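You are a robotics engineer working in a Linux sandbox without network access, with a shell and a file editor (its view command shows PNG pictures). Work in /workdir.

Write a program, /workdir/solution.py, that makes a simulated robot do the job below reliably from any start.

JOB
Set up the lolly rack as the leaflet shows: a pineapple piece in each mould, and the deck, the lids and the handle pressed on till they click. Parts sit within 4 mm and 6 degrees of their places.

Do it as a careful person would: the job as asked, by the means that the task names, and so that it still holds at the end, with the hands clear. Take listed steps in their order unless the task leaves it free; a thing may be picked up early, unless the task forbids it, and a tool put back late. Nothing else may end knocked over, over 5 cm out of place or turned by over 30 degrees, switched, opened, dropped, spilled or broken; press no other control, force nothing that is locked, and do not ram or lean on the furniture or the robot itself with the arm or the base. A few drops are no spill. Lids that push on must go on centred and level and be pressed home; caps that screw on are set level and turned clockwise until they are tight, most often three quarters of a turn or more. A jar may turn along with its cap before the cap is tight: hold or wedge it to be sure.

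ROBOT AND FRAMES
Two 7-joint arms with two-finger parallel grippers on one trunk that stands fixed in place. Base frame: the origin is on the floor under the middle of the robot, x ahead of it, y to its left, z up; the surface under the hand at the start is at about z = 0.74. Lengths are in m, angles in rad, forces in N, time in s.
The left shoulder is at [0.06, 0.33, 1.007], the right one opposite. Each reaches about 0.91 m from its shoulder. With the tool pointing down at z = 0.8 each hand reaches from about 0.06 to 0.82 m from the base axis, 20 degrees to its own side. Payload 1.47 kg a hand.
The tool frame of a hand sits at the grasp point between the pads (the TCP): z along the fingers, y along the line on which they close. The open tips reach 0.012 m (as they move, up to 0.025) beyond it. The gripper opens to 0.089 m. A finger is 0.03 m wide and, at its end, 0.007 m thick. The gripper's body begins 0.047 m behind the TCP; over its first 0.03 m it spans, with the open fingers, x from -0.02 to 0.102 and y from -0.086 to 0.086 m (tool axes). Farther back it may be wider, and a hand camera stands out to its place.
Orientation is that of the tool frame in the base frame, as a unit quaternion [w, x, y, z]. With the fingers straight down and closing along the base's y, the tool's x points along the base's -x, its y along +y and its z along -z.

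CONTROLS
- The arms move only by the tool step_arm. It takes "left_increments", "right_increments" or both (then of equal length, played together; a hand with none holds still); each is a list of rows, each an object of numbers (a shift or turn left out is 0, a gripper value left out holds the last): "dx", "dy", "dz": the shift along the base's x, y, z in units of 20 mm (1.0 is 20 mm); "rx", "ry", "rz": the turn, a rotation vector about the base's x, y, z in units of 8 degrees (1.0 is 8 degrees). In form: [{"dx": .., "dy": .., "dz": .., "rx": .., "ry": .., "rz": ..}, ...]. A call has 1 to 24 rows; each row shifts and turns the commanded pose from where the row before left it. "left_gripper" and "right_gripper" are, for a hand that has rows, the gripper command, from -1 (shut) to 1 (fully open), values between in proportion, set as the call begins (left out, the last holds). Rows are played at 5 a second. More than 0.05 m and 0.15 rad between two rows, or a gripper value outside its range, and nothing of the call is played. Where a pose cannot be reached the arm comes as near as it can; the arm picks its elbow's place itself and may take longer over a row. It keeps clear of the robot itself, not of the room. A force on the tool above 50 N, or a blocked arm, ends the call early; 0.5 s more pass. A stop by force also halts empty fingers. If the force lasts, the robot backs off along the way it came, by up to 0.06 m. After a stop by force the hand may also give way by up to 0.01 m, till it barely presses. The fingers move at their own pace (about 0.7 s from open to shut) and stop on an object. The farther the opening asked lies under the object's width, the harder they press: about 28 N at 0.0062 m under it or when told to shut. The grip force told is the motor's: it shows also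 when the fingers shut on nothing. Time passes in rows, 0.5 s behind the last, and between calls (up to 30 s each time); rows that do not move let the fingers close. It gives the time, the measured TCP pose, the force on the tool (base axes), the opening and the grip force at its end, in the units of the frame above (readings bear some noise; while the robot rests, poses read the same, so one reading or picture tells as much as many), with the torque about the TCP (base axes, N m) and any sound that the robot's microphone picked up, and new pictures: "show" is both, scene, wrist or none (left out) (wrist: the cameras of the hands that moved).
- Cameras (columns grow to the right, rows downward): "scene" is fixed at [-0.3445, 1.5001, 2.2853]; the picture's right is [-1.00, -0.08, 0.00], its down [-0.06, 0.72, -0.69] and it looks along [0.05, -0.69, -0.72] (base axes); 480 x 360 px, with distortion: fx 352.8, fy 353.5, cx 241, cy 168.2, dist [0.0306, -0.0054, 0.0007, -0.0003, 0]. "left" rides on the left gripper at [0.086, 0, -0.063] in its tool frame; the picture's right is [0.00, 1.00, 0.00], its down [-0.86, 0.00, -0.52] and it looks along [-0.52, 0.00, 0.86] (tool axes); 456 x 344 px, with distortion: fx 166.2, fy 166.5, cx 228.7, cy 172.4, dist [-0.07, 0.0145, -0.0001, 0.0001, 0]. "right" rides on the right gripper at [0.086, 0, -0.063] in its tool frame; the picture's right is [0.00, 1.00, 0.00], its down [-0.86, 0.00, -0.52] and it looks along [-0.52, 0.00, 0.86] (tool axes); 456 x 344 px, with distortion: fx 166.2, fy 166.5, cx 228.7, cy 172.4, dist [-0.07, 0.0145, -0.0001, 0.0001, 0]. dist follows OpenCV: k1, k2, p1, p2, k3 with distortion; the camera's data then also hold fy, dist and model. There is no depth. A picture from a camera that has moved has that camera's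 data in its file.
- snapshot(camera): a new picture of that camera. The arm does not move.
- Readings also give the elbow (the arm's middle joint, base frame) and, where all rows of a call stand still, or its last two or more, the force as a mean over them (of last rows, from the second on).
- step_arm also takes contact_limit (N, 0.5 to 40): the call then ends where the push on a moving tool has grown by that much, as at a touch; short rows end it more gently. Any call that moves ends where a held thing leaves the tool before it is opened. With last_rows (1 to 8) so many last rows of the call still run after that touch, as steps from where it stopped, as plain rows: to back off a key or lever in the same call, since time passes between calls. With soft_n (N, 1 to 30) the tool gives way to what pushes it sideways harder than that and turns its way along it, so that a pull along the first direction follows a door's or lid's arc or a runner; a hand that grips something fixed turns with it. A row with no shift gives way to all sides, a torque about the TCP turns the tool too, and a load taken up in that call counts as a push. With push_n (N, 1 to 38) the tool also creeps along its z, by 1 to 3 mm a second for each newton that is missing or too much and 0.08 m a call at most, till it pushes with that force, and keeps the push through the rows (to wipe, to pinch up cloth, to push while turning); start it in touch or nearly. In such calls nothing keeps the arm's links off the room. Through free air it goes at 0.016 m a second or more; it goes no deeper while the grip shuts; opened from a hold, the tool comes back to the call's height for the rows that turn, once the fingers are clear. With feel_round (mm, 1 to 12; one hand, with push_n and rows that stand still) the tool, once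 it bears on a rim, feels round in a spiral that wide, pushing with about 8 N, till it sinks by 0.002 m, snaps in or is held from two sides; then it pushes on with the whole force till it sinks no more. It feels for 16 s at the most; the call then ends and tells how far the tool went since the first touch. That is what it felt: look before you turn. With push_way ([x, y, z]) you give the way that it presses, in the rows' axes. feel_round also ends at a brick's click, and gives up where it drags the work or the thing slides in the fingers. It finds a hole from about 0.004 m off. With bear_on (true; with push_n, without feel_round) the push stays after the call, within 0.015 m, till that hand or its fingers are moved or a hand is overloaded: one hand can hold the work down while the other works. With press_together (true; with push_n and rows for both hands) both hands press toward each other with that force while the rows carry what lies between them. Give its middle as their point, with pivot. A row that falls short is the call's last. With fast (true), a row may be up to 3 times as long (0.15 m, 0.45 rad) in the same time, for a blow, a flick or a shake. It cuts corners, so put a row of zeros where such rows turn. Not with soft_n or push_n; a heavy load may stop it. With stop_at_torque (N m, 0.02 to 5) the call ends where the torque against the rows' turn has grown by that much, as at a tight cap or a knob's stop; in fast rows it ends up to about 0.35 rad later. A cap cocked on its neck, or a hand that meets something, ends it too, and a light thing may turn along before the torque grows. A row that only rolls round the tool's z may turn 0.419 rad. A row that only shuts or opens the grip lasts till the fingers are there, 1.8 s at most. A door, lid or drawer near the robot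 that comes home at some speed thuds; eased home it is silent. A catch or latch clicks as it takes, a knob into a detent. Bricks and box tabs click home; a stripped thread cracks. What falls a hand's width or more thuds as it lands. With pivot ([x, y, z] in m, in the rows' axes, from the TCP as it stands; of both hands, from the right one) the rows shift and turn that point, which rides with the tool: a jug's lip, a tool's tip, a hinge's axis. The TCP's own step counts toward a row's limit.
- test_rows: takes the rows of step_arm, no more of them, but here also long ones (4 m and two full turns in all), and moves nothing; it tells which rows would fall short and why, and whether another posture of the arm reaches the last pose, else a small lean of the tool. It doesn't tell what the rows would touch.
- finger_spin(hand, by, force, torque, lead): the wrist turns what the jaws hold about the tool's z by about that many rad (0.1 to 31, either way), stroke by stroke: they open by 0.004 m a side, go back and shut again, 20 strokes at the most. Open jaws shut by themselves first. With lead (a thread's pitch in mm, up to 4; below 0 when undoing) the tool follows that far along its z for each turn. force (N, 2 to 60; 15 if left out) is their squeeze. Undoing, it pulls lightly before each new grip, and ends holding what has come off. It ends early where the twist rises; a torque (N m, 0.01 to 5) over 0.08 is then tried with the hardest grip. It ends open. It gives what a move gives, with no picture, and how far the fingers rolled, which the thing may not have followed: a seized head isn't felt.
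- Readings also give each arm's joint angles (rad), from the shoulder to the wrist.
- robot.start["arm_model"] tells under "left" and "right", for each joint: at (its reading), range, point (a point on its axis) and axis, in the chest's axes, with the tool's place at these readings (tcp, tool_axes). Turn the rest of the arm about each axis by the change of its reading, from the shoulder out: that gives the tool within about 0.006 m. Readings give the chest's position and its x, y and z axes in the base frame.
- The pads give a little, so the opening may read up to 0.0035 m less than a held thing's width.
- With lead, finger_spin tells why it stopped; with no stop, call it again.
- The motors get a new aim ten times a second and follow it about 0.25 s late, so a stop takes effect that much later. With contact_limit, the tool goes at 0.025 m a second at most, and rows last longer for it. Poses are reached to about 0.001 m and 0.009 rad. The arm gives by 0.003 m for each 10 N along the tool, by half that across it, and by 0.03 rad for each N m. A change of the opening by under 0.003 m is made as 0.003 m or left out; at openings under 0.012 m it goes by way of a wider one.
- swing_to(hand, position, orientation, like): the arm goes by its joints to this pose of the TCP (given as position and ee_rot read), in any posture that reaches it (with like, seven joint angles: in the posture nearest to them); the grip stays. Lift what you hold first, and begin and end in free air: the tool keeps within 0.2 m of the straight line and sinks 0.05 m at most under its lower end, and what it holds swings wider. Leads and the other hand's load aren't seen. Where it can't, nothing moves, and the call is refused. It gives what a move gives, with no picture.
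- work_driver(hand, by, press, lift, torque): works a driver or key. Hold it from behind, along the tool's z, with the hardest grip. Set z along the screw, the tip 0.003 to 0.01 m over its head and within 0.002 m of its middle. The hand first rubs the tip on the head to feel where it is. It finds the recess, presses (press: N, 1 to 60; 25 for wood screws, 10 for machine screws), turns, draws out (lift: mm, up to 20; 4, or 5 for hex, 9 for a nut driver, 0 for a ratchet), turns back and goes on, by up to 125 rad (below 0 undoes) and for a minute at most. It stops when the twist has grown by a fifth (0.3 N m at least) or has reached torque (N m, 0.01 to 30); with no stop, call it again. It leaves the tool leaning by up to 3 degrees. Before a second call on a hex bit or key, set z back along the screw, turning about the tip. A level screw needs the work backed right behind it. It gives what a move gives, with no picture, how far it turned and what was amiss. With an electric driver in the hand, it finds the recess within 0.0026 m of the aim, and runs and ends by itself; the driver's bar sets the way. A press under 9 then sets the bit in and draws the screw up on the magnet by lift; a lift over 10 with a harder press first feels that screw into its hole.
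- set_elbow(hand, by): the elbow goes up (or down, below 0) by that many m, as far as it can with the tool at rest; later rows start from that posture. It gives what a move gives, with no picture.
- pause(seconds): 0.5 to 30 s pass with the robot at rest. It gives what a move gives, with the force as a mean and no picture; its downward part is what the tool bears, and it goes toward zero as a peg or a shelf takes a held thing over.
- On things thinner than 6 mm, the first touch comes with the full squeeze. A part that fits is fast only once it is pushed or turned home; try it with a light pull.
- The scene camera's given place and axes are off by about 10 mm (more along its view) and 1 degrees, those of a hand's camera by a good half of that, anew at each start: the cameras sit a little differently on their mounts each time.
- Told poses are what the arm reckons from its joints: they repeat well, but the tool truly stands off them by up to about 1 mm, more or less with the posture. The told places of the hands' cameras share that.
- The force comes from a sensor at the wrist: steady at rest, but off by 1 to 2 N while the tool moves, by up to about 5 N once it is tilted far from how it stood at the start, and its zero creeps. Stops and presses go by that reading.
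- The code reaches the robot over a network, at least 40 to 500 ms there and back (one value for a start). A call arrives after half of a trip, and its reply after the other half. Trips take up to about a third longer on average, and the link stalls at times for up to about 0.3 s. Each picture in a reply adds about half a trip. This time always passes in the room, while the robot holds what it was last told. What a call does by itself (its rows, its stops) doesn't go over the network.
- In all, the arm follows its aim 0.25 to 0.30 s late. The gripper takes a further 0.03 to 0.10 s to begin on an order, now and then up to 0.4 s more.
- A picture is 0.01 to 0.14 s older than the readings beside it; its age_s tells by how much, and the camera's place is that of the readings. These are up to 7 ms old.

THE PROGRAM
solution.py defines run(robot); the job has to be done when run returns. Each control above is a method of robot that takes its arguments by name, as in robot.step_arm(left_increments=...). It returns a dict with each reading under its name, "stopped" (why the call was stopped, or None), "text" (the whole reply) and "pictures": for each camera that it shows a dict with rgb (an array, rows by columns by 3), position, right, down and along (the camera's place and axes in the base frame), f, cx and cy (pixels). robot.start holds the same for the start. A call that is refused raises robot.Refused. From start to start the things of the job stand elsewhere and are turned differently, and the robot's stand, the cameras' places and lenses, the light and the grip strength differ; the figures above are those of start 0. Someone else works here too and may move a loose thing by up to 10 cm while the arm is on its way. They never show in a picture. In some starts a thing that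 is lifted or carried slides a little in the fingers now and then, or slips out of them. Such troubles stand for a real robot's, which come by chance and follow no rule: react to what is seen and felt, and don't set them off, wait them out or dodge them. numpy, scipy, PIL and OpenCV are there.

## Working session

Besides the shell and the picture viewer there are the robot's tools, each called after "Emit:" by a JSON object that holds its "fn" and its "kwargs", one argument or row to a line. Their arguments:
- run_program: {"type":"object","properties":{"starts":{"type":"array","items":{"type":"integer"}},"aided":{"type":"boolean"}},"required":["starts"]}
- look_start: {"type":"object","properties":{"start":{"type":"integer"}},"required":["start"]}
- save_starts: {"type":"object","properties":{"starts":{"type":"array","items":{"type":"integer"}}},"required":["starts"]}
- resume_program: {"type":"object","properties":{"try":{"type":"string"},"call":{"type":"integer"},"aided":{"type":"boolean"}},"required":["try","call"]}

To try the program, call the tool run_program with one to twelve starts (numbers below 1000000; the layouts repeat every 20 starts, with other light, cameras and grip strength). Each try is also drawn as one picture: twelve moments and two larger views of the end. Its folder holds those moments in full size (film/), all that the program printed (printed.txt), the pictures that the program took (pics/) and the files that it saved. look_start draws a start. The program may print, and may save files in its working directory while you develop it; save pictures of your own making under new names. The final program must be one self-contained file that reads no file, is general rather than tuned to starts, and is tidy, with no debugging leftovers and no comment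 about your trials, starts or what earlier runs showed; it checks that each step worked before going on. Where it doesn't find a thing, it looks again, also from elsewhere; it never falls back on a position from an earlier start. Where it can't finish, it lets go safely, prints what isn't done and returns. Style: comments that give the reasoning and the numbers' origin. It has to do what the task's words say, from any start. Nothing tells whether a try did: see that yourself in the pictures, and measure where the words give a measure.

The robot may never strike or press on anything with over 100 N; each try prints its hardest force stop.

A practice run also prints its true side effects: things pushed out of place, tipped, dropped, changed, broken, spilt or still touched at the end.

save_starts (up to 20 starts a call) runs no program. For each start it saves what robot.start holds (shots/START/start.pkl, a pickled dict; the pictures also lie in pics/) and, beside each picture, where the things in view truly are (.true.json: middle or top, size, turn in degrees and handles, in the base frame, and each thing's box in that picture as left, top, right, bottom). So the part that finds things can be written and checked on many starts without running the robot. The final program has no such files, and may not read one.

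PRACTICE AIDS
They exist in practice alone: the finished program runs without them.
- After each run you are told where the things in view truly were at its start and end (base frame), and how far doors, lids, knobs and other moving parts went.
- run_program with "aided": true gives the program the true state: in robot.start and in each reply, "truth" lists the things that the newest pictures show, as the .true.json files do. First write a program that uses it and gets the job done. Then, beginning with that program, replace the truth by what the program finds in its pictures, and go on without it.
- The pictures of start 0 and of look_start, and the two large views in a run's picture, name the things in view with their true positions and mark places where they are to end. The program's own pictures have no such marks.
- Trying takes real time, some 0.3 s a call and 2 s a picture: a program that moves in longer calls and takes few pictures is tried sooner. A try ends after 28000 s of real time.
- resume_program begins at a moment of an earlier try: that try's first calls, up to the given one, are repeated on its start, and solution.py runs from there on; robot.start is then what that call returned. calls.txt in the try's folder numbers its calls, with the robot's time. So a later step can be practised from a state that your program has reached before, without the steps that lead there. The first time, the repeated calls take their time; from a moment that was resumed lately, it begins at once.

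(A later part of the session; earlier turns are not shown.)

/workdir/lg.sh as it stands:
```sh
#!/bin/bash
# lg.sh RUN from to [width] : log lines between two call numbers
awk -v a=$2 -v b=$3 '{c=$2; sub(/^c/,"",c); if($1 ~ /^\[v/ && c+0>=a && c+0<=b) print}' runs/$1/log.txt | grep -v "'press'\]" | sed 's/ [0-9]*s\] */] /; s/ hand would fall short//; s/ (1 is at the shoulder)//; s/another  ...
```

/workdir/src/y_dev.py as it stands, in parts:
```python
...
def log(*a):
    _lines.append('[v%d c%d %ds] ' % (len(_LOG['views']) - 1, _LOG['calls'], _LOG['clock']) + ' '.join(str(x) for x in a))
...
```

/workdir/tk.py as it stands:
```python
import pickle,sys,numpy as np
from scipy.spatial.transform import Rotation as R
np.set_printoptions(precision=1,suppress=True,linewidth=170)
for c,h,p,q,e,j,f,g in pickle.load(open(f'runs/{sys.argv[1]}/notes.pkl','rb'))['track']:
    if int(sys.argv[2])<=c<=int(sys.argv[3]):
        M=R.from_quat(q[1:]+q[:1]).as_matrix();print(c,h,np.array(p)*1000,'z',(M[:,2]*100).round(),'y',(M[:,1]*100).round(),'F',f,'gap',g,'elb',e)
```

Emit:
{"fn": "run_program", "kwargs": {
  "starts": [1,2,5,6,8,13,17,18,19,10],
  "aided": true
}}

```text
start 1: the program ran to its end; ended at 4792 s after 4705 calls; force stops 0; side effects: none; picture: runs/022_start1/film.png
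truly, at the start (base frame, m): lolly rack base middle [0.662, 0.159, 0.772], turned -93.0 degrees; tall lolly mould middle [0.738, 0.532, 0.786], turned -90.0 degrees; pineapple piece middle [0.493, 0.213, 0.752], turned -92.0 degrees; tall lolly mould middle [0.738, 0.45, 0.786], turned -90.0 degrees; pineapple piece middle [0.491, 0.15, 0.752], turned 94.0 degrees; tall lolly mould middle [0.847, 0.468, 0.782], turned 5.0 degrees; pineapple piece middle [0.489, 0.095, 0.752], turned -101.0 degrees; tall lolly mould middle [0.678, 0.532, 0.786], turned -90.0 degrees; pineapple piece middle [0.535, 0.212, 0.752], turned 95.0 degrees; tall lolly mould middle [0.678, 0.45, 0.786], turned -90.0 degrees; pineapple piece middle [0.533, 0.149, 0.752], turned -93.0 degrees; tall lolly mould middle [0.678, 0.368, 0.786], turned -90.0 degrees; pineapple piece middle [0.531, 0.093, 0.752], turned 83.0 degrees; rack deck middle [0.58, 0.45, 0.754], turned -90.0 degrees; stick lid middle [0.667, -0.063, 0.792], turned -91.0 degrees; stick lid middle [0.442, -0.161, 0.755], turned 4.0 degrees
truly, at the end (base frame, m): lolly rack base middle [0.661, 0.161, 0.772], turned -93.0 degrees; tall lolly mould middle [0.701, 0.227, 0.789], turned -93.0 degrees; pineapple piece middle [0.631, 0.232, 0.758], turned 87.0 degrees; tall lolly mould middle [0.693, 0.09, 0.789], turned -93.0 degrees; pineapple piece middle [0.623, 0.1, 0.758], turned 94.0 degrees; tall lolly mould middle [0.628, 0.231, 0.788], turned -93.0 degrees; pineapple piece middle [0.489, 0.095, 0.752], turned -101.0 degrees; tall lolly mould middle [0.624, 0.164, 0.788], turned -93.0 degrees; pineapple piece middle [0.697, 0.09, 0.758], turned 91.0 degrees; tall lolly mould middle [0.712, 0.158, 0.813], turned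 177.0 degrees; pineapple piece middle [0.701, 0.229, 0.758], turned -101.0 degrees; tall lolly mould middle [0.621, 0.094, 0.788], turned -93.0 degrees; pineapple piece middle [0.625, 0.17, 0.758], turned 85.0 degrees; rack deck middle [0.661, 0.161, 0.806], turned -93.0 degrees; stick lid middle [0.621, 0.094, 0.824], turned -93.0 degrees; stick lid middle [0.624, 0.164, 0.824], turned -93.0 degrees
4789 s, 122 notes; last: Not in place: 1 x handle.

start 2: the program ran to its end; ended at 3021 s after 1602 calls; force stops 0; side effects: none; picture: runs/022_start2/film.png
truly, at the start (base frame, m): lolly rack base middle [0.606, 0.134, 0.772], turned -93.0 degrees; tall lolly mould middle [0.695, 0.509, 0.786], turned -92.0 degrees; pineapple piece middle [0.402, 0.199, 0.752], turned -91.0 degrees; tall lolly mould middle [0.693, 0.427, 0.786], turned -92.0 degrees; pineapple piece middle [0.401, 0.136, 0.752], turned 95.0 degrees; tall lolly mould middle [0.817, 0.438, 0.782], turned 35.0 degrees; pineapple piece middle [0.401, 0.081, 0.752], turned -100.0 degrees; tall lolly mould middle [0.635, 0.511, 0.786], turned -92.0 degrees; pineapple piece middle [0.444, 0.199, 0.752], turned 96.0 degrees; tall lolly mould middle [0.633, 0.429, 0.786], turned -92.0 degrees; pineapple piece middle [0.443, 0.135, 0.752], turned -92.0 degrees; tall lolly mould middle [0.63, 0.347, 0.786], turned -92.0 degrees; pineapple piece middle [0.443, 0.08, 0.752], turned 84.0 degrees; rack deck middle [0.535, 0.432, 0.754], turned -92.0 degrees; stick lid middle [0.62, -0.073, 0.792], turned -92.0 degrees; stick lid middle [0.617, -0.155, 0.792], turned -92.0 degrees
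truly, at the end (base frame, m): lolly rack base middle [0.604, 0.135, 0.772], turned -92.0 degrees; tall lolly mould middle [0.57, 0.204, 0.788], turned -92.0 degrees; pineapple piece middle [0.402, 0.199, 0.752], turned -91.0 degrees; tall lolly mould middle [0.566, 0.068, 0.788], turned -92.0 degrees; tall lolly mould middle [0.896, 0.494, 0.754], turned -59.0 degrees; tall lolly mould middle [0.642, 0.202, 0.788], turned -92.0 degrees; tall lolly mould middle [0.568, 0.136, 0.788], turned -92.0 degrees; tall lolly mould middle [0.639, 0.134, 0.788], turned -92.0 degrees; rack deck middle [0.604, 0.135, 0.806], turned -92.0 degrees; stick lid middle [0.566, 0.068, 0.824], turned -92.0 degrees; stick lid middle [0.568, 0.136, 0.824], turned -92.0 degrees; stick lid middle [0.57, 0.204, 0.824], turned -92.0 degrees; stick lid middle [0.513, 0.065, 0.761], turned -43.0 degrees; stick lid middle [0.642, 0.202, 0.824], turned -92.0 degrees; stick lid middle [0.639, 0.134, 0.824], turned -92.0 degrees; carrying handle middle [0.604, 0.135, 0.851], turned -92.0 degrees
3021 s, 33 notes; last: The rack is set up.

start 5: the program ran to its end; ended at 2508 s after 3164 calls; force stops 0; side effects: none; picture: runs/022_start5/film.png
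truly, at the start (base frame, m): lolly rack base middle [0.589, 0.225, 0.772], turned -87.0 degrees; tall lolly mould middle [0.691, 0.613, 0.786], turned -88.0 degrees; pineapple piece middle [0.41, 0.273, 0.752], turned -90.0 degrees; tall lolly mould middle [0.693, 0.531, 0.786], turned -88.0 degrees; pineapple piece middle [0.411, 0.21, 0.752], turned 96.0 degrees; tall lolly mould middle [0.845, 0.558, 0.782], turned -128.0 degrees; pineapple piece middle [0.411, 0.155, 0.752], turned -99.0 degrees; tall lolly mould middle [0.631, 0.611, 0.786], turned -88.0 degrees; pineapple piece middle [0.452, 0.274, 0.752], turned 98.0 degrees; tall lolly mould middle [0.633, 0.53, 0.786], turned -88.0 degrees; pineapple piece middle [0.453, 0.21, 0.752], turned -91.0 degrees; tall lolly mould middle [0.636, 0.448, 0.786], turned -88.0 degrees; pineapple piece middle [0.453, 0.155, 0.752], turned 86.0 degrees; rack deck middle [0.535, 0.527, 0.754], turned -88.0 degrees; stick lid middle [0.61, 0.032, 0.792], turned -90.0 degrees; stick lid middle [0.542, -0.042, 0.791], turned 67.0 degrees
truly, at the end (base frame, m): lolly rack base middle [0.586, 0.228, 0.772], turned -88.0 degrees; tall lolly mould middle [0.553, 0.158, 0.788], turned -88.0 degrees; tall lolly mould middle [0.551, 0.226, 0.788], turned -87.0 degrees; tall lolly mould middle [0.547, 0.295, 0.788], turned 92.0 degrees; tall lolly mould middle [0.619, 0.298, 0.788], turned -88.0 degrees; tall lolly mould middle [0.625, 0.162, 0.788], turned -88.0 degrees; pineapple piece middle [0.553, 0.229, 0.758], turned -90.0 degrees; tall lolly mould middle [0.622, 0.23, 0.788], turned -88.0 degrees; rack deck middle [0.586, 0.228, 0.806], turned -88.0 degrees; stick lid middle [0.619, 0.297, 0.824], turned -88.0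 degrees; stick lid middle [0.625, 0.162, 0.824], turned 92.0 degrees; stick lid middle [0.714, -0.115, 0.765], turned -81.0 degrees; stick lid middle [0.547, 0.295, 0.824], turned 93.0 degrees; stick lid middle [0.622, 0.23, 0.824], turned -87.0 degrees; stick lid middle [0.559, -0.266, 0.761], turned 72.0 degrees; carrying handle middle [0.691, -0.052, 0.795], turned -90.0 degrees
2482 s, 72 notes; last: Not in place: 1 x handle.

start 6: the program ran to its end; ended at 5202 s after 3188 calls; force stops 0; side effects: set bit1 on the floor; set lid5 is still touched; picture: runs/022_start6/film.png
truly, at the start (base frame, m): lolly rack base middle [0.601, 0.136, 0.772], turned -86.0 degrees; tall lolly mould middle [0.688, 0.532, 0.786], turned -90.0 degrees; pineapple piece middle [0.415, 0.179, 0.752], turned -96.0 degrees; tall lolly mould middle [0.688, 0.45, 0.786], turned -90.0 degrees; pineapple piece middle [0.409, 0.116, 0.752], turned 90.0 degrees; tall lolly mould middle [0.783, 0.491, 0.782], turned -16.0 degrees; pineapple piece middle [0.404, 0.062, 0.752], turned -105.0 degrees; tall lolly mould middle [0.628, 0.532, 0.786], turned -90.0 degrees; pineapple piece middle [0.457, 0.175, 0.752], turned 91.0 degrees; tall lolly mould middle [0.628, 0.45, 0.786], turned -90.0 degrees; pineapple piece middle [0.451, 0.112, 0.752], turned -97.0 degrees; tall lolly mould middle [0.628, 0.368, 0.786], turned -90.0 degrees; pineapple piece middle [0.445, 0.057, 0.752], turned 79.0 degrees; rack deck middle [0.53, 0.45, 0.754], turned -90.0 degrees; stick lid middle [0.61, -0.068, 0.792], turned -90.0 degrees; stick lid middle [0.61, -0.15, 0.792], turned -90.0 degrees
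truly, at the end (base frame, m): lolly rack base middle [0.601, 0.136, 0.772], turned -86.0 degrees; tall lolly mould middle [0.565, 0.133, 0.788], turned -86.0 degrees; pineapple piece middle [0.634, 0.141, 0.762], turned 102.0 degrees; tall lolly mould middle [0.569, 0.065, 0.788], turned -86.0 degrees; tall lolly mould middle [0.631, 0.207, 0.788], turned -86.0 degrees; pineapple piece middle [0.56, 0.21, 0.762], turned 144.0 degrees; tall lolly mould middle [0.641, 0.071, 0.788], turned -86.0 degrees; pineapple piece middle [0.565, 0.141, 0.762], turned 119.0 degrees; tall lolly mould middle [0.56, 0.202, 0.788], turned -86.0 degrees; pineapple piece middle [0.568, 0.075, 0.762], turned 119.0 degrees; tall lolly mould middle [0.636, 0.139, 0.788], turned -86.0 degrees; pineapple piece middle [0.629, 0.207, 0.758], turned -84.0 degrees; rack deck middle [0.601, 0.136, 0.806], turned -86.0 degrees; stick lid middle [0.569, 0.065, 0.824], turned -86.0 degrees; stick lid middle [0.565, 0.133, 0.824], turned -86.0 degrees; stick lid middle [0.691, -0.203, 0.765], turned 169.0 degrees
5201 s, 34 notes; last:  in call
    reply = control(**arguments)
  File "solution.py", line 2059, in call
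    if _LOG['clock'] > LIMIT: raise TimeoutError('dev limit')
                              
TimeoutError: dev limit

start 8: the program ran to its end; ended at 1717 s after 992 calls; force stops 0; side effects: none; picture: runs/022_start8/film.png
truly, at the start (base frame, m): lolly rack base middle [0.509, 0.149, 0.772], turned -89.0 degrees; tall lolly mould middle [0.593, 0.524, 0.786], turned -90.0 degrees; pineapple piece middle [0.315, 0.234, 0.752], turned -88.0 degrees; tall lolly mould middle [0.593, 0.442, 0.786], turned -90.0 degrees; pineapple piece middle [0.318, 0.171, 0.752], turned 98.0 degrees; tall lolly mould middle [0.593, 0.36, 0.786], turned -90.0 degrees; pineapple piece middle [0.32, 0.116, 0.752], turned -97.0 degrees; tall lolly mould middle [0.533, 0.524, 0.786], turned -90.0 degrees; pineapple piece middle [0.357, 0.236, 0.752], turned 99.0 degrees; tall lolly mould middle [0.533, 0.442, 0.786], turned -90.0 degrees; pineapple piece middle [0.359, 0.172, 0.752], turned -89.0 degrees; tall lolly mould middle [0.754, 0.435, 0.782], turned 152.0 degrees; pineapple piece middle [0.362, 0.117, 0.752], turned 87.0 degrees; rack deck middle [0.435, 0.442, 0.754], turned -90.0 degrees; stick lid middle [0.518, -0.052, 0.792], turned -86.0 degrees; stick lid middle [0.524, -0.133, 0.792], turned -86.0 degrees
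truly, at the end (base frame, m): lolly rack base middle [0.506, 0.149, 0.772], turned -88.0 degrees; tall lolly mould middle [0.544, 0.082, 0.788], turned -88.0 degrees; tall lolly mould middle [0.467, 0.216, 0.788], turned -88.0 degrees; pineapple piece middle [0.536, 0.224, 0.758], turned -83.0 degrees; tall lolly mould middle [0.47, 0.147, 0.788], turned -88.0 degrees; tall lolly mould middle [0.472, 0.079, 0.788], turned -88.0 degrees; tall lolly mould middle [0.542, 0.151, 0.788], turned -88.0 degrees; tall lolly mould middle [0.539, 0.219, 0.788], turned 92.0 degrees; rack deck middle [0.506, 0.149, 0.806], turned -88.0 degrees; stick lid middle [0.542, 0.151, 0.824], turned -88.0 degrees; stick lid middle [0.467, 0.216, 0.824], turned -88.0 degrees; stick lid middle [0.47, 0.147, 0.824], turned 91.0 degrees; stick lid middle [0.539, 0.219, 0.824], turned -88.0 degrees; stick lid middle [0.544, 0.082, 0.824], turned -89.0 degrees; stick lid middle [0.472, 0.079, 0.824], turned 92.0 degrees; carrying handle middle [0.506, 0.149, 0.851], turned -88.0 degrees
1716 s, 6 notes; last: The rack is set up.

start 13: the program ran to its end; ended at 1717 s after 945 calls; force stops 0; side effects: none; picture: runs/022_start13/film.png
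truly, at the start (base frame, m): lolly rack base middle [0.512, 0.149, 0.772], turned -92.0 degrees; tall lolly mould middle [0.591, 0.535, 0.786], turned -90.0 degrees; pineapple piece middle [0.321, 0.239, 0.752], turned -85.0 degrees; tall lolly mould middle [0.59, 0.453, 0.786], turned -90.0 degrees; pineapple piece middle [0.327, 0.177, 0.752], turned 101.0 degrees; tall lolly mould middle [0.59, 0.371, 0.786], turned -90.0 degrees; pineapple piece middle [0.332, 0.122, 0.752], turned -94.0 degrees; tall lolly mould middle [0.531, 0.536, 0.786], turned -90.0 degrees; pineapple piece middle [0.363, 0.244, 0.752], turned 102.0 degrees; tall lolly mould middle [0.53, 0.454, 0.786], turned -90.0 degrees; pineapple piece middle [0.368, 0.18, 0.752], turned -86.0 degrees; tall lolly mould middle [0.685, 0.464, 0.782], turned -172.0 degrees; pineapple piece middle [0.373, 0.125, 0.752], turned 90.0 degrees; rack deck middle [0.432, 0.454, 0.754], turned -90.0 degrees; stick lid middle [0.522, -0.063, 0.792], turned -89.0 degrees; stick lid middle [0.314, -0.154, 0.761], turned 150.0 degrees
truly, at the end (base frame, m): lolly rack base middle [0.509, 0.149, 0.772], turned -93.0 degrees; tall lolly mould middle [0.47, 0.083, 0.788], turned -93.0 degrees; tall lolly mould middle [0.545, 0.148, 0.788], turned -93.0 degrees; tall lolly mould middle [0.477, 0.219, 0.788], turned -93.0 degrees; tall lolly mould middle [0.542, 0.08, 0.788], turned -93.0 degrees; tall lolly mould middle [0.548, 0.216, 0.788], turned -93.0 degrees; pineapple piece middle [0.549, 0.209, 0.758], turned 93.0 degrees; tall lolly mould middle [0.473, 0.151, 0.788], turned -93.0 degrees; rack deck middle [0.509, 0.149, 0.806], turned -93.0 degrees; stick lid middle [0.473, 0.151, 0.824], turned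 -93.0 degrees; stick lid middle [0.47, 0.083, 0.824], turned 87.0 degrees; stick lid middle [0.477, 0.219, 0.824], turned 87.0 degrees; stick lid middle [0.548, 0.216, 0.824], turned -93.0 degrees; stick lid middle [0.545, 0.148, 0.824], turned -93.0 degrees; stick lid middle [0.542, 0.08, 0.824], turned 87.0 degrees; carrying handle middle [0.509, 0.149, 0.851], turned 87.0 degrees
1716 s, 7 notes; last: The rack is set up.

start 17: the program ran to its end; ended at 2053 s after 1132 calls; force stops 0; side effects: none; picture: runs/022_start17/film.png
truly, at the start (base frame, m): lolly rack base middle [0.451, 0.097, 0.772], turned -87.0 degrees; tall lolly mould middle [0.538, 0.482, 0.786], turned -90.0 degrees; tall lolly mould middle [0.538, 0.4, 0.786], turned -90.0 degrees; pineapple piece middle [0.283, 0.133, 0.752], turned 97.0 degrees; tall lolly mould middle [0.599, 0.458, 0.782], turned 7.0 degrees; pineapple piece middle [0.283, 0.078, 0.752], turned -98.0 degrees; tall lolly mould middle [0.478, 0.482, 0.786], turned -90.0 degrees; pineapple piece middle [0.324, 0.197, 0.752], turned 98.0 degrees; tall lolly mould middle [0.478, 0.4, 0.786], turned -90.0 degrees; pineapple piece middle [0.325, 0.133, 0.752], turned -91.0 degrees; tall lolly mould middle [0.686, 0.342, 0.782], turned 65.0 degrees; pineapple piece middle [0.325, 0.077, 0.752], turned 86.0 degrees; rack deck middle [0.38, 0.4, 0.754], turned -90.0 degrees; stick lid middle [0.462, -0.11, 0.792], turned -88.0 degrees; stick lid middle [0.416, -0.194, 0.765], turned 157.0 degrees; stick lid middle [0.266, -0.183, 0.761], turned 179.0 degrees
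truly, at the end (base frame, m): lolly rack base middle [0.45, 0.097, 0.772], turned -88.0 degrees; tall lolly mould middle [0.417, 0.028, 0.788], turned -88.0 degrees; tall lolly mould middle [0.482, 0.167, 0.788], turned -88.0 degrees; tall lolly mould middle [0.489, 0.03, 0.788], turned 92.0 degrees; pineapple piece middle [0.482, 0.167, 0.758], turned -81.0 degrees; tall lolly mould middle [0.411, 0.164, 0.788], turned -88.0 degrees; tall lolly mould middle [0.413, 0.095, 0.788], turned -88.0 degrees; pineapple piece middle [0.41, 0.156, 0.758], turned 90.0 degrees; tall lolly mould middle [0.486, 0.099, 0.788], turned 92.0 degrees; rack deck middle [0.45, 0.097, 0.806], turned -88.0 degrees; stick lid middle [0.482, 0.167, 0.824], turned -88.0 degrees; stick lid middle [0.417, 0.028, 0.824], turned 92.0 degrees; stick lid middle [0.411, 0.164, 0.824], turned -87.0 degrees; stick lid middle [0.486, 0.099, 0.824], turned -88.0 degrees; stick lid middle [0.489, 0.03, 0.824], turned -88.0 degrees; stick lid middle [0.413, 0.095, 0.824], turned 92.0 degrees
2052 s, 7 notes; last: The rack is set up.

start 18: the program ran to its end; ended at 5201 s after 2362 calls; force stops 0; side effects: set bit2 is still touched; picture: runs/022_start18/film.png
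truly, at the start (base frame, m): lolly rack base middle [0.6, 0.203, 0.772], turned -98.0 degrees; tall lolly mould middle [0.688, 0.582, 0.786], turned -90.0 degrees; pineapple piece middle [0.404, 0.253, 0.752], turned -84.0 degrees; tall lolly mould middle [0.688, 0.5, 0.786], turned -90.0 degrees; pineapple piece middle [0.411, 0.19, 0.752], turned 103.0 degrees; tall lolly mould middle [0.833, 0.498, 0.782], turned -14.0 degrees; pineapple piece middle [0.417, 0.136, 0.752], turned -93.0 degrees; tall lolly mould middle [0.628, 0.582, 0.786], turned -90.0 degrees; pineapple piece middle [0.446, 0.258, 0.752], turned 104.0 degrees; tall lolly mould middle [0.628, 0.5, 0.786], turned -90.0 degrees; pineapple piece middle [0.453, 0.195, 0.752], turned -85.0 degrees; tall lolly mould middle [0.837, 0.581, 0.782], turned -90.0 degrees; pineapple piece middle [0.459, 0.14, 0.752], turned 92.0 degrees; rack deck middle [0.53, 0.5, 0.754], turned -90.0 degrees; stick lid middle [0.622, -0.004, 0.792], turned -89.0 degrees; stick lid middle [0.624, -0.086, 0.792], turned -89.0 degrees
truly, at the end (base frame, m): lolly rack base middle [0.599, 0.203, 0.772], turned -98.0 degrees; tall lolly mould middle [0.554, 0.14, 0.788], turned -98.0 degrees; tall lolly mould middle [0.635, 0.197, 0.788], turned -99.0 degrees; tall lolly mould middle [0.499, 0.24, 0.759], turned -41.0 degrees; pineapple piece middle [0.41, 0.126, 0.782], turned -67.0 degrees; tall lolly mould middle [0.574, 0.276, 0.788], turned -98.0 degrees; tall lolly mould middle [0.625, 0.13, 0.788], turned -98.0 degrees; tall lolly mould middle [0.646, 0.265, 0.788], turned -98.0 degrees; pineapple piece middle [0.45, 0.122, 0.75], turned 134.0 degrees; rack deck middle [0.599, 0.203, 0.806], turned -98.0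 degrees; stick lid middle [0.622, -0.004, 0.792], turned -89.0 degrees; stick lid middle [0.624, -0.086, 0.792], turned -89.0 degrees; stick lid middle [0.43, -0.102, 0.759], turned 81.0 degrees; stick lid middle [0.532, -0.006, 0.792], turned -89.0 degrees; stick lid middle [0.536, -0.17, 0.792], turned -89.0 degrees; carrying handle middle [0.704, -0.084, 0.795], turned -89.0 degrees
5201 s, 31 notes; last: [self.aim] + [poses[k] for k in picks])})
  File "solution.py", line 2059, in call
    if _LOG['clock'] > LIMIT: raise TimeoutError('dev limit')
                              
TimeoutError: dev limit

start 19: the program ran to its end; ended at 1864 s after 996 calls; force stops 0; side effects: none; picture: runs/022_start19/film.png
truly, at the start (base frame, m): lolly rack base middle [0.582, 0.255, 0.772], turned -91.0 degrees; tall lolly mould middle [0.688, 0.632, 0.786], turned -90.0 degrees; pineapple piece middle [0.407, 0.304, 0.752], turned -91.0 degrees; tall lolly mould middle [0.688, 0.55, 0.786], turned -90.0 degrees; pineapple piece middle [0.406, 0.241, 0.752], turned 95.0 degrees; tall lolly mould middle [0.847, 0.666, 0.782], turned 29.0 degrees; pineapple piece middle [0.405, 0.186, 0.752], turned -100.0 degrees; tall lolly mould middle [0.628, 0.632, 0.786], turned -90.0 degrees; pineapple piece middle [0.449, 0.304, 0.752], turned 96.0 degrees; tall lolly mould middle [0.628, 0.55, 0.786], turned -90.0 degrees; pineapple piece middle [0.448, 0.24, 0.752], turned -93.0 degrees; tall lolly mould middle [0.821, 0.495, 0.782], turned -14.0 degrees; pineapple piece middle [0.447, 0.185, 0.752], turned 84.0 degrees; rack deck middle [0.53, 0.55, 0.754], turned -90.0 degrees; stick lid middle [0.621, 0.059, 0.792], turned -91.0 degrees; stick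 lid middle [0.62, -0.023, 0.792], turned -91.0 degrees
truly, at the end (base frame, m): lolly rack base middle [0.579, 0.255, 0.772], turned -92.0 degrees; tall lolly mould middle [0.545, 0.324, 0.788], turned -92.0 degrees; tall lolly mould middle [0.615, 0.254, 0.788], turned -90.0 degrees; tall lolly mould middle [0.617, 0.321, 0.788], turned -92.0 degrees; rack deck middle [0.579, 0.255, 0.806], turned -92.0 degrees; stick lid middle [0.617, 0.321, 0.824], turned -92.0 degrees; stick lid middle [0.614, 0.187, 0.824], turned -92.0 degrees; stick lid middle [0.542, 0.189, 0.824], turned -92.0 degrees; stick lid middle [0.615, 0.254, 0.824], turned -90.0 degrees; stick lid middle [0.543, 0.256, 0.824], turned 90.0 degrees; stick lid middle [0.545, 0.324, 0.824], turned -91.0 degrees; carrying handle middle [0.579, 0.255, 0.851], turned -91.0 degrees; long fruit dish middle [0.427, 0.244, 0.744], turned -91.0 degrees; mould tray middle [0.59, 0.55, 0.749], turned -90.0 degrees
1864 s, 6 notes; last: The rack is set up.

start 10: the program ran to its end; ended at 730 s after 365 calls; force stops 0; side effects: none; picture: runs/022_start10/film.png
truly, at the start (base frame, m): lolly rack base middle [0.658, 0.14, 0.772], turned -90.0 degrees; tall lolly mould middle [0.738, 0.532, 0.786], turned -90.0 degrees; pineapple piece middle [0.476, 0.196, 0.752], turned -82.0 degrees; tall lolly mould middle [0.738, 0.45, 0.786], turned -90.0 degrees; pineapple piece middle [0.485, 0.134, 0.752], turned 104.0 degrees; tall lolly mould middle [0.88, 0.443, 0.782], turned 76.0 degrees; pineapple piece middle [0.493, 0.08, 0.752], turned -91.0 degrees; tall lolly mould middle [0.678, 0.532, 0.786], turned -90.0 degrees; pineapple piece middle [0.518, 0.203, 0.752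], turned 105.0 degrees; tall lolly mould middle [0.678, 0.45, 0.786], turned -90.0 degrees; pineapple piece middle [0.527, 0.14, 0.752], turned -83.0 degrees; tall lolly mould middle [0.808, 0.463, 0.782], turned -10.0 degrees; pineapple piece middle [0.535, 0.085, 0.752], turned 93.0 degrees; rack deck middle [0.58, 0.45, 0.754], turned -90.0 degrees; stick lid middle [0.67, -0.059, 0.792], turned -88.0 degrees; stick lid middle [0.626, -0.139, 0.774], turned -78.0 degrees
truly, at the end (base frame, m): lolly rack base middle [0.658, 0.14, 0.772], turned -90.0 degrees; tall lolly mould middle [0.738, 0.532, 0.786], turned -90.0 degrees; pineapple piece middle [0.476, 0.196, 0.752], turned -82.0 degrees; tall lolly mould middle [0.738, 0.45, 0.786], turned -90.0 degrees; pineapple piece middle [0.485, 0.134, 0.752], turned 104.0 degrees; tall lolly mould middle [0.88, 0.443, 0.782], turned 76.0 degrees; pineapple piece middle [0.493, 0.08, 0.752], turned -91.0 degrees; tall lolly mould middle [0.678, 0.532, 0.786], turned -90.0 degrees; pineapple piece middle [0.518, 0.203, 0.752], turned 105.0 degrees; tall lolly mould middle [0.678, 0.45, 0.786], turned -90.0 degrees; pineapple piece middle [0.527, 0.14, 0.752], turned -83.0 degrees; tall lolly mould middle [0.808, 0.463, 0.782], turned -10.0 degrees; pineapple piece middle [0.535, 0.085, 0.752], turned 93.0 degrees; rack deck middle [0.658, 0.14, 0.807], turned -90.0 degrees; stick lid middle [0.58, -0.062, 0.792], turned -88.0 degrees; stick lid middle [0.435, -0.135, 0.761], turned 53.0 degrees
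729 s, 27 notes; last: Not in place: 1 x deck, 6 x mould, 6 x pineapple piece, 6 x lid, 1 x handle.
```

```bash
cd /workdir; cat > tr2.sh <<'EOF'
#!/bin/bash
# tr2.sh RUN : drops, seeks and troubles, repeats folded
grep -E "PRINT|DROP|SEEK" runs/$1/log.txt | grep -v "slipped" | sed 's/\[v[0-9]* //; s/ [0-9]*s\] / /; s/PRINT //; s/starting over: //; s/looking on elsewhere: /L: /; s/ cannot be brought to look at.*/ no look/; s/pineapple //; s/: stopped in row.*/ stop/; s/ calls.*//' | cut -c1-100 | awk '{k=$0; sub(/^[^ ]* /,"",k); if(k==p){c++}else{if(c>1)printf(" x%d",c); if(NR>1)printf(" | "); printf("%s",$0); c=1}; p=k} END{if(c>1)printf(" x%d",c); printf("\n")}' | cut -c1-${2:-1500}
EOF
chmod +x tr2.sh; for s in 8 13 17 19 10 2 18; do echo "== $s"; ./tr2.sh 022_start$s; done
```

```text
== 8
c118 DROP deck (434.8 442.2 842.2 y-89.8 t0.4) | c136 SEEK deck 0 -> 1 of 1 | c197 SEEK mould 0 -> 6 of 6 | c225 DROP mould (506.6 309.1 978.7 y-88.7 t0.1) | c251 SEEK mould 4 -> 5 of 5 | c350 SEEK mould 0 -> 1 of 1 | c384 SEEK piece 0 -> 6 of 6 | c485 DROP piece (315.9 171.3 804.9 y-84.8 t0.3) | c501 SEEK piece 1 -> 2 of 2 | c586 SEEK lid 3 -> 6 of 6 | c648 DROP lid (458.4 -21.6 947.6 y-86.8 t0.8) | c673 SEEK lid 3 -> 4 of 4 | c818 SEEK lid 0 -> 1 of 1 | c893 DROP handle (572.1 -140.2 842.2 y-86.1 t0.4) | c919 SEEK handle 0 -> 1 of 1 | c992 The rack is set up.
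== 13
c114 DROP deck (440.2 419.6 899.6 y-90.3 t0.2) | c131 SEEK deck 0 -> 1 of 1 | c194 SEEK mould 0 -> 6 of 6 | c313 SEEK piece 0 -> 6 of 6 | c389 DROP piece (452.0 226.0 901.4 y-87.9 t0.4) | c410 SEEK piece 2 -> 3 of 3 | c457 the left hand did not get there stop | c470 SEEK piece 0 -> 1 of 1 | c478 the left hand did not get there stop | c491 SEEK piece 0 -> 1 of 1 | c556 SEEK lid 3 -> 6 of 6 | c665 DROP lid (444.3 -178.5 952.8 y-160.4 t77.1) | c690 SEEK lid 1 -> 2 of 2 | c774 SEEK lid 0 -> 1 of 1 | c848 DROP handle (540.8 -48.0 882.5 y-162.4 t9.7) | c877 SEEK handle 0 -> 1 of 1 | c945 The rack is set up.
== 17
c115 DROP deck (412.3 266.3 899.2 y-88.8 t0.3) | c140 SEEK deck 0 -> 1 of 1 | c229 SEEK mould 0 -> 5 of 6 | c239 DROP mould (507.7 132.3 976.4 y-96.3 t0.3) | c275 SEEK mould 4 -> 5 of 6 | c401 SEEK mould 0 -> 1 of 1 | c401 no mould is to be had | c422 SEEK mould 0 -> 1 of 1 x2 | c481 SEEK piece 0 -> 6 of 6 | c563 DROP piece (325.4 195.7 900.5 y-85.3 t0.0) | c583 SEEK piece 2 -> 3 of 3 | c708 SEEK lid 2 -> 6 of 6 | c817 DROP lid (417.7 -114.1 923.0 y-163.3 t32.8) | c843 SEEK lid 2 -> 3 of 3 | c947 SEEK lid 0 -> 1 of 1 | c1034 DROP handle (496.5 -202.6 867.9 y-87.5 t0.2) | c1059 SEEK handle 0 -> 1 of 1 | c1132 The rack is set up.
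== 19
c120 DROP deck (576.7 288.5 899.2 y-91.2 t0.1) | c148 SEEK deck 0 -> 1 of 1 | c209 SEEK mould 0 -> 6 of 6 | c219 DROP mould (721.9 470.0 974.3 y-127.4 t4.3) | c246 SEEK mould 5 -> 6 of 6 | c369 SEEK mould 0 -> 1 of 1 x2 | c424 SEEK piece 0 -> 6 of 6 | c512 DROP piece (447.3 241.3 835.6 y-95.0 t0.2) | c531 SEEK piece 1 -> 2 of 2 | c615 SEEK lid 3 -> 6 of 6 | c746 DROP lid (499.7 -66.5 922.7 y65.5 t68.0) | c772 SEEK lid 1 -> 2 of 2 | c853 SEEK lid 0 -> 1 of 1 | c921 DROP handle (607.2 193.4 910.4 y-91.4 t0.7) | c947 SEEK handle 0 -> 1 of 1 | c996 The rack is set up.
== 10
c122 DROP deck (659.6 139.8 860.0 y-90.0 t0.3) | c148 SEEK deck 0 -> 1 of 1 | c190 the rack is not to be found x4 | c345 the right hand did not get there: out of reach | c349 the right camera no look x17 | c365 FAILED deck the deck could not be put in | c365 Given up: the deck could not be put in. | c365 the right hand finds no free way | c365 Not in place: 1 x deck, 6 x mould, 6 x piece, 6 x lid, 1 x handle.
== 2
c115 DROP deck (543.0 398.8 899.8 y-91.7 t0.4) | c131 SEEK deck 0 -> 1 of 1 | c194 SEEK mould 0 -> 6 of 6 | c202 DROP mould (816.4 437.9 896.6 y-145.0 t0.3) | c228 SEEK mould 5 -> 6 of 6 | c316 no mould is to be had | c354 SEEK mould 0 -> 1 of 1 | c354 no mould is to be had | c376 SEEK mould 0 -> 1 of 1 | c376 no mould is to be had | c397 SEEK mould 0 -> 1 of 1 | c397 no mould is to be had | c419 SEEK mould 0 -> 1 of 1 | c419 no mould is to be had | c442 SEEK mould 0 -> 1 of 1 | c442 no mould is to be had | c466 SEEK mould 0 -> 1 of 1 | c466 no mould is to be had | c533 SEEK mould 0 -> 1 of 1 | c533 no mould is to be had | c557 SEEK mould 0 -> 1 of 1 | c557 no mould is to be had | c579 SEEK mould 0 -> 1 of 1 | c579 no mould is to be had | c600 SEEK mould 0 -> 1 of 1 | c600 no mould is to be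 had | c624 SEEK mould 0 -> 1 of 1 | c624 no mould is to be had | c648 SEEK mould 0 -> 1 of 1 | c648 no mould is to be had | c672 SEEK mould 0 -> 1 of 1 | c672 no mould is to be had | c696 SEEK mould 0 -> 1 of 1 | c696 no mould is to be had | c718 SEEK mould 0 -> 1 of 1 | c718 no mould is to be had | c730 SEEK mould 0 -> 1 of 1 | c734 the mould is not where it was | c758 SEEK mould 0 -> 1 of 1 | c758 no mould is to be had | c782 SEEK mould 0 -> 1 of 1 | c782 no mould is to be had | c845 SEEK mould 0 -> 1 of 1 | c845 no mould is to be had | c868 SEEK mould 0 -> 1 of 1 | c868 no mould is to be had | c891 SEEK mould 0 -> 1 of 1 | c891 no mould is to be had | c922 SEEK mould 0 -> 1 of 1 | c922 
== 18
c118 DROP deck (529.8 499.2 871.0 y-89.9 t0.4) | c137 SEEK deck 0 -> 1 of 1 | c201 SEEK mould 0 -> 6 of 6 | c229 DROP mould (595.5 293.8 974.7 y-91.6 t2.3) | c319 SEEK mould 4 -> 5 of 5 | c373 no mould is to be had | c406 SEEK mould 0 -> 2 of 2 | c424 no mould is to be had | c518 SEEK mould 0 -> 1 of 1 | c518 no mould is to be had | c646 SEEK mould 0 -> 1 of 1 | c646 no mould is to be had | c692 SEEK mould 0 -> 1 of 1 | c692 no mould is to be had | c714 SEEK mould 0 -> 1 of 1 | c714 no mould is to be had | c738 SEEK mould 0 -> 1 of 1 | c738 no mould is to be had | c774 SEEK mould 0 -> 1 of 1 | c774 no mould is to be had | c904 SEEK mould 0 -> 1 of 1 | c904 no mould is to be had | c1031 SEEK mould 0 -> 1 of 1 | c1031 no mould is to be had | c1131 SEEK mould 0 -> 1 of 1 | c1131 no mould is to be had | c1248 SEEK mould 0 -> 1 of 1 | c1248 no mould is to be had | c1386 SEEK mould 0 -> 1 of 1 | c1386 no mould is to be had | c1428 SEEK mould 0 -> 1 of 1 | c1428 no mould is to be had | c1567 SEEK mould 0 -> 1 of 1 | c1567 no mould is to be had | c1623 SEEK mould 0 -> 1 of 1 | c1623 no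 mould is to be had | c1686 SEEK mould 0 -> 1 of 1 | c1686 no mould is to be had | c1710 SEEK mould 0 -> 1 of 1 | c1710 no mould is to be had | c1820 SEEK mould 0 -> 1 of 1 | c1820 no mould is to be had | c1842 SEEK mould 0 -> 1 of 1 | c1842 no mould is to be had | c1984 SEEK mould 0 -> 1 of 1 | c1984 no mould is to be had | c2028 SEEK mould 0 -> 1 of 1 | c2028 no mould is to be had | c2073 SEEK mould 0
```

```bash
cd /workdir && for s in 1 5 6; do echo "== $s"; ./tr2.sh 022_start$s 2000; done
```

```text
== 1
c119 DROP deck (616.2 322.7 899.8 y-91.5 t0.5) | c136 SEEK deck 0 -> 1 of 1 | c197 SEEK mould 0 -> 6 of 6 | c277 DROP mould (641.7 226.0 979.6 y-91.6 t0.2) | c464 SEEK mould 1 -> 2 of 2 | c482 no mould is to be had | c515 SEEK mould 0 -> 1 of 1 | c515 no mould is to be had | c548 SEEK mould 0 -> 1 of 1 | c548 no mould is to be had | c572 SEEK mould 0 -> 1 of 1 | c572 no mould is to be had | c604 SEEK mould 0 -> 1 of 1 | c604 no mould is to be had | c660 SEEK mould 0 -> 1 of 1 | c660 no mould is to be had | c682 SEEK mould 0 -> 1 of 1 | c682 no mould is to be had | c705 SEEK mould 0 -> 1 of 1 | c705 no mould is to be had | c729 SEEK mould 0 -> 1 of 1 | c729 no mould is to be had | c752 SEEK mould 0 -> 1 of 1 | c752 no mould is to be had | c776 SEEK mould 0 -> 1 of 1 | c776 no mould is to be had | c809 SEEK mould 0 -> 1 of 1 | c809 no mould is to be had | c863 SEEK mould 0 -> 1 of 1 | c863 no mould is to be had | c919 SEEK mould 0 -> 1 of 1 | c919 no mould is to be had | c1017 SEEK mould 0 -> 1 of 1 | c1017 no mould is to be had | c1039 SEEK mould 0 -> 1 of 1 | c1039 no mould is to be had | c1063 SEEK mould 0 -> 1 of 1 | c1063 no mould is to be had | c1085 SEEK mould 0 -> 1 of 1 | c1085 no mould is to be had | c1107 SEEK mould 0 -> 1 of 1 | c1107 no mould is to be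 had | c1131 SEEK mould 0 -> 1 of 1 | c1131 no mould is to be had | c1212 SEEK mould 0 -> 1 of 1 | c1212 no mould is to be had | c1234 SEEK mould 0 -> 1 of 1 | c1234 no mould is to be had | c1267 SEEK mould 0 -> 1 of 1 | c1267 no mould is to be had | c1369 SEEK mould 0 -> 1 of 1 | c1369 no mould is to be had | c1369 FAILED mould the mould could not be put in | c1386 SEEK piece 0 -> 6 of 5 | c1532 SEEK lid 2 -> 5 of 5 | c1612 DROP lid (621.2 20.5 951.7 y-134.5 t20.1) | c1642 SEEK lid 2 -> 3 of 3 x2 | c1760 SEEK lid 1 -> 2 of 2 | c1778 the right hand finds no free way x3 | c1924 L: the right camera no look x11 | c3151 L: the right hand finds no free way | c3250 L: the right camera no look x6 | c3875 SEEK lid 1 
== 5
c118 DROP deck (534.8 525.2 812.9 y-88.2 t0.5) | c137 SEEK deck 0 -> 1 of 1 | c201 SEEK mould 0 -> 6 of 6 | c266 DROP mould (618.8 298.3 957.3 y-87.6 t0.5) | c283 SEEK mould 2 -> 3 of 3 | c351 SEEK piece 0 -> 6 of 6 | c361 DROP piece (553.6 288.9 898.1 y-84.1 t0.3) | c526 SEEK lid 2 -> 6 of 6 | c563 DROP lid (593.5 174.3 915.2 y-88.1 t1.0) | c679 SEEK lid 4 -> 5 of 5 | c745 the lid caught on an edge | c905 L: the right camera no look | c987 SEEK lid 1 -> 2 of 2 | c1119 L: the right camera no look | c1151 SEEK lid 1 -> 2 of 2 | c1282 L: the right camera no look | c1321 SEEK lid 1 -> 2 of 2 | c1459 L: the right camera no look | c1486 SEEK lid 1 -> 2 of 2 | c1623 L: the right camera no look | c1649 SEEK lid 1 -> 2 of 2 | c1780 L: the right camera no look | c1808 SEEK lid 1 -> 2 of 2 | c1939 L: the right camera no look | c1979 SEEK lid 1 -> 2 of 2 | c2117 L: the right camera no look | c2158 SEEK lid 1 -> 2 of 2 | c2296 L: the right camera no look | c2337 SEEK lid 1 -> 2 of 2 | c2468 L: the right camera no look | c2494 SEEK lid 1 -> 2 of 2 | c2625 L: the right camera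 no look | c2664 SEEK lid 1 -> 2 of 2 | c2714 FAILED lid the lid could not be put in | c2720 the right hand finds no free way x25 | c3008 FAILED lid the lid could not be put in | c3014 the right hand finds no free way x25 | c3158 FAILED handle the handle could not be put in | c3158 Given up: the handle could not be put in. | c3164 the right hand finds no free way | c3164 Not in place: 1 x handle.
== 6
c121 DROP deck (580.8 230.3 899.1 y-87.2 t0.3) | c150 SEEK deck 0 -> 1 of 1 | c209 SEEK mould 0 -> 6 of 6 | c272 DROP mould (588.0 332.0 981.4 y-87.7 t0.3) | c298 SEEK mould 2 -> 3 of 3 | c359 SEEK mould 0 -> 1 of 1 | c390 SEEK piece 0 -> 6 of 6 | c420 DROP piece (441.0 129.7 902.0 y-92.4 t0.3) | c481 SEEK piece 4 -> 5 of 5 | c571 the piece is not where it was | c623 SEEK piece 0 -> 1 of 1 | c627 the piece is not where it was | c652 SEEK piece 0 -> 1 of 1 | c682 the left hand did not get hold of the piece | c727 SEEK piece 0 -> 1 of 1 | c736 the left hand did not get there stop | c785 SEEK piece 0 -> 1 of 1 | c789 the piece is not where it was | c895 SEEK piece 0 -> 1 of 1 | c899 the piece is not where it was | c1050 L: the left camera no look | c1073 SEEK piece 0 -> 1 of 1 | c1098 the left hand did not get hold of the piece | c1140 SEEK piece 0 -> 1 of 1 | c1171 the left hand did not get hold of the piece | c1204 SEEK piece 0 -> 1 of 1 | c1210 the piece is not where it was | c1233 SEEK piece 0 -> 1 of 1 | c1262 the left hand did not get hold of the piece | c1293 SEEK piece 0 -> 1 of 1 | c1297 the piece is not where it was | c1403 SEEK piece 0 -> 1 of 1 | c1432 the left hand did not get hold of the piece | c1526 SEEK piece 0 -> 1 of 1 | c1530 the piece is not where it was | c1565 SEEK piece 0 -> 1 of 1 | c1594 the left hand did not get hold of the piece | c1626 SEEK piece 0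 -> 1 of 1 | c1631 the piece is not where it was | c1675 SEEK piece 0 -> 1 of 1 | c1679 the piece is not where it was | c1722 SEEK piece 0 -> 1 of 1 | c1726 the piece is not where it was | c1761 SEEK piece 0 -> 1 of 1 | c1765 the piece is not where it was | c1981 L: the left camera no look | c2050 SEEK piece 0 -> 1 of 1 | c2050 no piece is to be had | c2161 SEEK piece 0 -> 1 of 1 | c2165 the piece is not where it was | c2225 SEEK piece 0 -> 1 of 1 | c2225 no piece is to be had | c2276 SEEK piece 0 -> 1 of 1 | c2280 the piece is not where it was | c2451 SEEK piece 0 -> 1 of 1 | c2481 the left hand 
```

```bash
cd /workdir && ./lg.sh 022_start5 2664 2722 170 | grep -v "fit#" | head -24; python tk.py 022_start5 2700 2722 | tail -5; echo; ./lg.sh 022_start1 1760 1790 170 | grep -v "fit#" | head -16;  python tk.py 022_start1 1770 1790 | tail -4; echo; ./lg.sh 022_start10 335 350 | grep -v "fit#" | head; python tk.py 022_start10 335 350 | tail -3
```

```text
[v271 c2664] SEEK lid 1 -> 2 of 2 calls 121
[v271 c2664] take right (564.6 -267.6 757.9 y-107.6 t112.1) firm g1 w58 cost 0.0 tilt 12 out [ 0.  0. 65.]
[v272 c2672] ['take', 'pinch'] right [568.1, -268.6, 769.8] F [2.1, 0.2, 2.0] [-0.04, 0.36, 0.03] gap 0.0549 26.7  
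[v272 c2673] advance lid open 2 known 1  CHECKPOINT 2673
[v272 c2673] hand_over right
[v272 c2674] test: right: (row 11: joint 6, 7 at its end; short by 0.014 m and 0.122 rad; alt)
[v272 c2675] test: right: (row 3: joint 5, 6 at its end; short by 0.02 m and 0.0 rad; alt)
[v272 c2676] test: right: (row 16: joint 6, 7 at its end; short by 0.01 m and 0.105 rad; another posture of the arm reaches the last po
[v272 c2677] test: right: (row 3: joint 6 at its end; short by 0.027 m and 0.0 rad; anothe
[v272 c2678] test: right: (row 17: joint 6, 7 at its end; short by 0.011 m and 0.14 rad; alt)
[v272 c2679] test: right: (row 6: joint 5, 6 at its end; short by 0.011 m and 0.0 rad; another posture of the arm reaches the l
[v272 c2680] test: right: (row 13: joint 6, 7 at its end; short by 0.007 m and 0.07 rad; alt)
[v272 c2681] test: right: (row 3: joint 5, 6 at its end; short by 0.02 m and 0.0 rad; alt)
[v272 c2682] test: right: (row 18: joint 6, 7 at its end; short by 0.005 m and 0.07 rad; alt)
[v272 c2683] test: right: (row 3: joint 6 at its end; short by 0.027 m and 0.0 rad; another posture of the arm reaches
[v272 c2684] test: right: (row 18: joint 6, 7 at its end; short by 0.007 m and 0.105 rad; alt)
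[v272 c2685] test: right: (row 6: joint 5, 6 at its end; short by 0.011 m and 0.0 rad; alt)
[v272 c2686] test: right: (row 11: joint 6, 7 at its end; short by 0.01 m and 0.07 rad; alt)
[v272 c2687] test: right: (row 3: joint 5, 6 at its end; short by 0.02 m and 0.0 rad; alt)
[v272 c2688] test: right: (row 16: joint 6, 7 at its end; short by 0.004 m and 0.035 rad; another posture of the arm reaches the last p
[v272 c2689] test: right: (row 3: joint 6 at its end; short by 0.027 m and 0.0 rad; anothe
[v272 c2690] test: right: (row 17: joint 6, 7 at its end; short by 0.008 m and 0.07 rad; alt)
[v272 c2691] test: right: (row 6: joint 5, 6 at its end; short by 0.011 m and 0.0 rad; another posture of the arm reaches the l
[v272 c2692] test: right: (row 11: joint 6, 7 at its end; short by 0.014 m and 0.122 rad; alt)
2711 right [ 567.1 -268.3  814.4] z [-20.   6. -98.] y [-31. -95.   1.] F [1.7, 0.0, -0.7] gap 0.0549 elb [0.348, -0.341, 1.0811]
2712 right [ 567.8 -268.6  770. ] z [-20.   6. -98.] y [-31. -95.   1.] F [2.0, -0.1, -0.7] gap 0.0549 elb [0.352, -0.3389, 1.063]
2713 right [ 567.8 -268.6  770. ] z [-20.   6. -98.] y [-31. -95.   1.] F [2.0, 0.2, -0.6] gap 0.07 elb [0.352, -0.3389, 1.063]
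2714 right [ 577.2 -271.8  817.9] z [-20.   6. -98.] y [-31. -95.   1.] F [2.0, 0.0, -0.7] gap 0.07 elb [0.3531, -0.3261, 1.0601]
2721 right [ 577.2 -271.8  818.1] z [-20.   6. -98.] y [-31. -95.   1.] F [2.1, -0.2, -0.6] gap 0.0347 elb [0.3531, -0.3261, 1.0601]

[v459 c1760] SEEK lid 1 -> 2 of 2 calls 23
[v459 c1760] take right (619.6 -366.0 767.6 y62.6 t63.4) final g0 w10 cost 0.9 tilt 35 out [ 0.  0. 65.]
[v460 c1767] ['take', 'pinch'] right [597.6, -348.8, 789.5] F [0.6, -1.0, -2.3] [0.08, -0.14, 0.1] gap 0.0091 27.3  
[v460 c1768] advance lid open 2 known 1  CHECKPOINT 1768
[v460 c1768] put right (692.7 91.8 830.9 y86.7 t0.2) tilt 50
[v460 c1769] test: right: (row 16: the arm is stretched; short by 0.034 m and 0.087 rad; alt)
[v460 c1770] test: right: (row 14: the arm is stretched; short by 0.02 m and 0.052 rad; alt)
[v460 c1771] test: right: (row 17: the arm is stretched; short by 0.027 m and 0.07 rad; alt)
[v460 c1772] test: right: (row 18: the arm is stretched; short by 0.047 m and 0.0 rad; alt)
[v460 c1773] test: right: (row 15: joint 6, 7 at its end; short by 0.004 m and 0.052 rad; another posture of the arm reaches the la
[v460 c1774] test: right: (row 17: joint 6, 7 at its end; short by 0.004 m and 0.105 rad; alt)
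[v460 c1775] test: right: (row 16: joint 6, 7 at its end; short by 0.003 m and 0.105 rad; another posture of the arm reaches the last p
[v460 c1776] test: right: (row 15: joint 6, 7 at its end; short by 0.004 m and 0.244 rad; another posture of the arm reaches the la
[v460 c1777] test: right: (row 16: joint 6, 7 at its end; short by 0.002 m and 0.14 rad; another posture of the arm reaches the last po
[v460 c1778] test: right: (row 15: joint 6, 7 at its end; short by 0.003 m and 0.07 rad; another posture of the arm reaches the las
[v460 c1778] PRINT starting over: the right hand finds no free way

[v84 c341] test: right: (row 14: joint 7 at its end; short by 0.006 m and 0.244 rad; another posture of the arm reaches the l
[v84 c342] test: right: (row 14: joint 7 at its end; short by 0.003 m and 0.14 rad; another posture of the arm reaches the la
[v84 c344] SHORT s end; short by 0.002 m and 0.087 rad) right joints allow a turn about the tool's z of: [0.0, -6.109] chest position: [-0.0001, -0.0, 1.007] chest 
[v84 c345] SHORT s end; short by 0.002 m and 0.122 rad) right joints allow a turn about the tool's z of: [0.0, -6.109] chest position: [-0.0001, -0.0, 1.007] chest 
[v84 c345] PRINT starting over: the right hand did not get there: out of reach
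[v84 c345] advance deck open 1 known 1  CHECKPOINT 345
[v85 c349] PRINT starting over: the right camera cannot be brought to look at [0.66 0.12 0.75]
[v85 c349] advance deck open 1 known 1  CHECKPOINT 349
[v85 c350] PRINT starting over: the right camera cannot be brought to look at [0.66 0.12 0.75]
[v85 c350] advance deck open 1 known 1  CHECKPOINT 350
346 right [597.5  78.7 990. ] z [ 41.  53. -74.] y [  6. -83. -55.] F [0.3, -0.2, -0.8] gap 0.0888 elb [0.221, -0.132, 1.1601]
348 right [603.   27.1 927.4] z [  0.  81. -58.] y [ -0. -58. -81.] F [-0.1, 0.0, -0.8] gap 0.0888 elb [0.3289, -0.22, 1.073]
350 right [603.   27.1 927.3] z [  0.  81. -59.] y [ -0. -59. -81.] F [0.0, 0.1, -0.6] gap 0.0888 elb [0.3279, -0.2199, 1.073]
```

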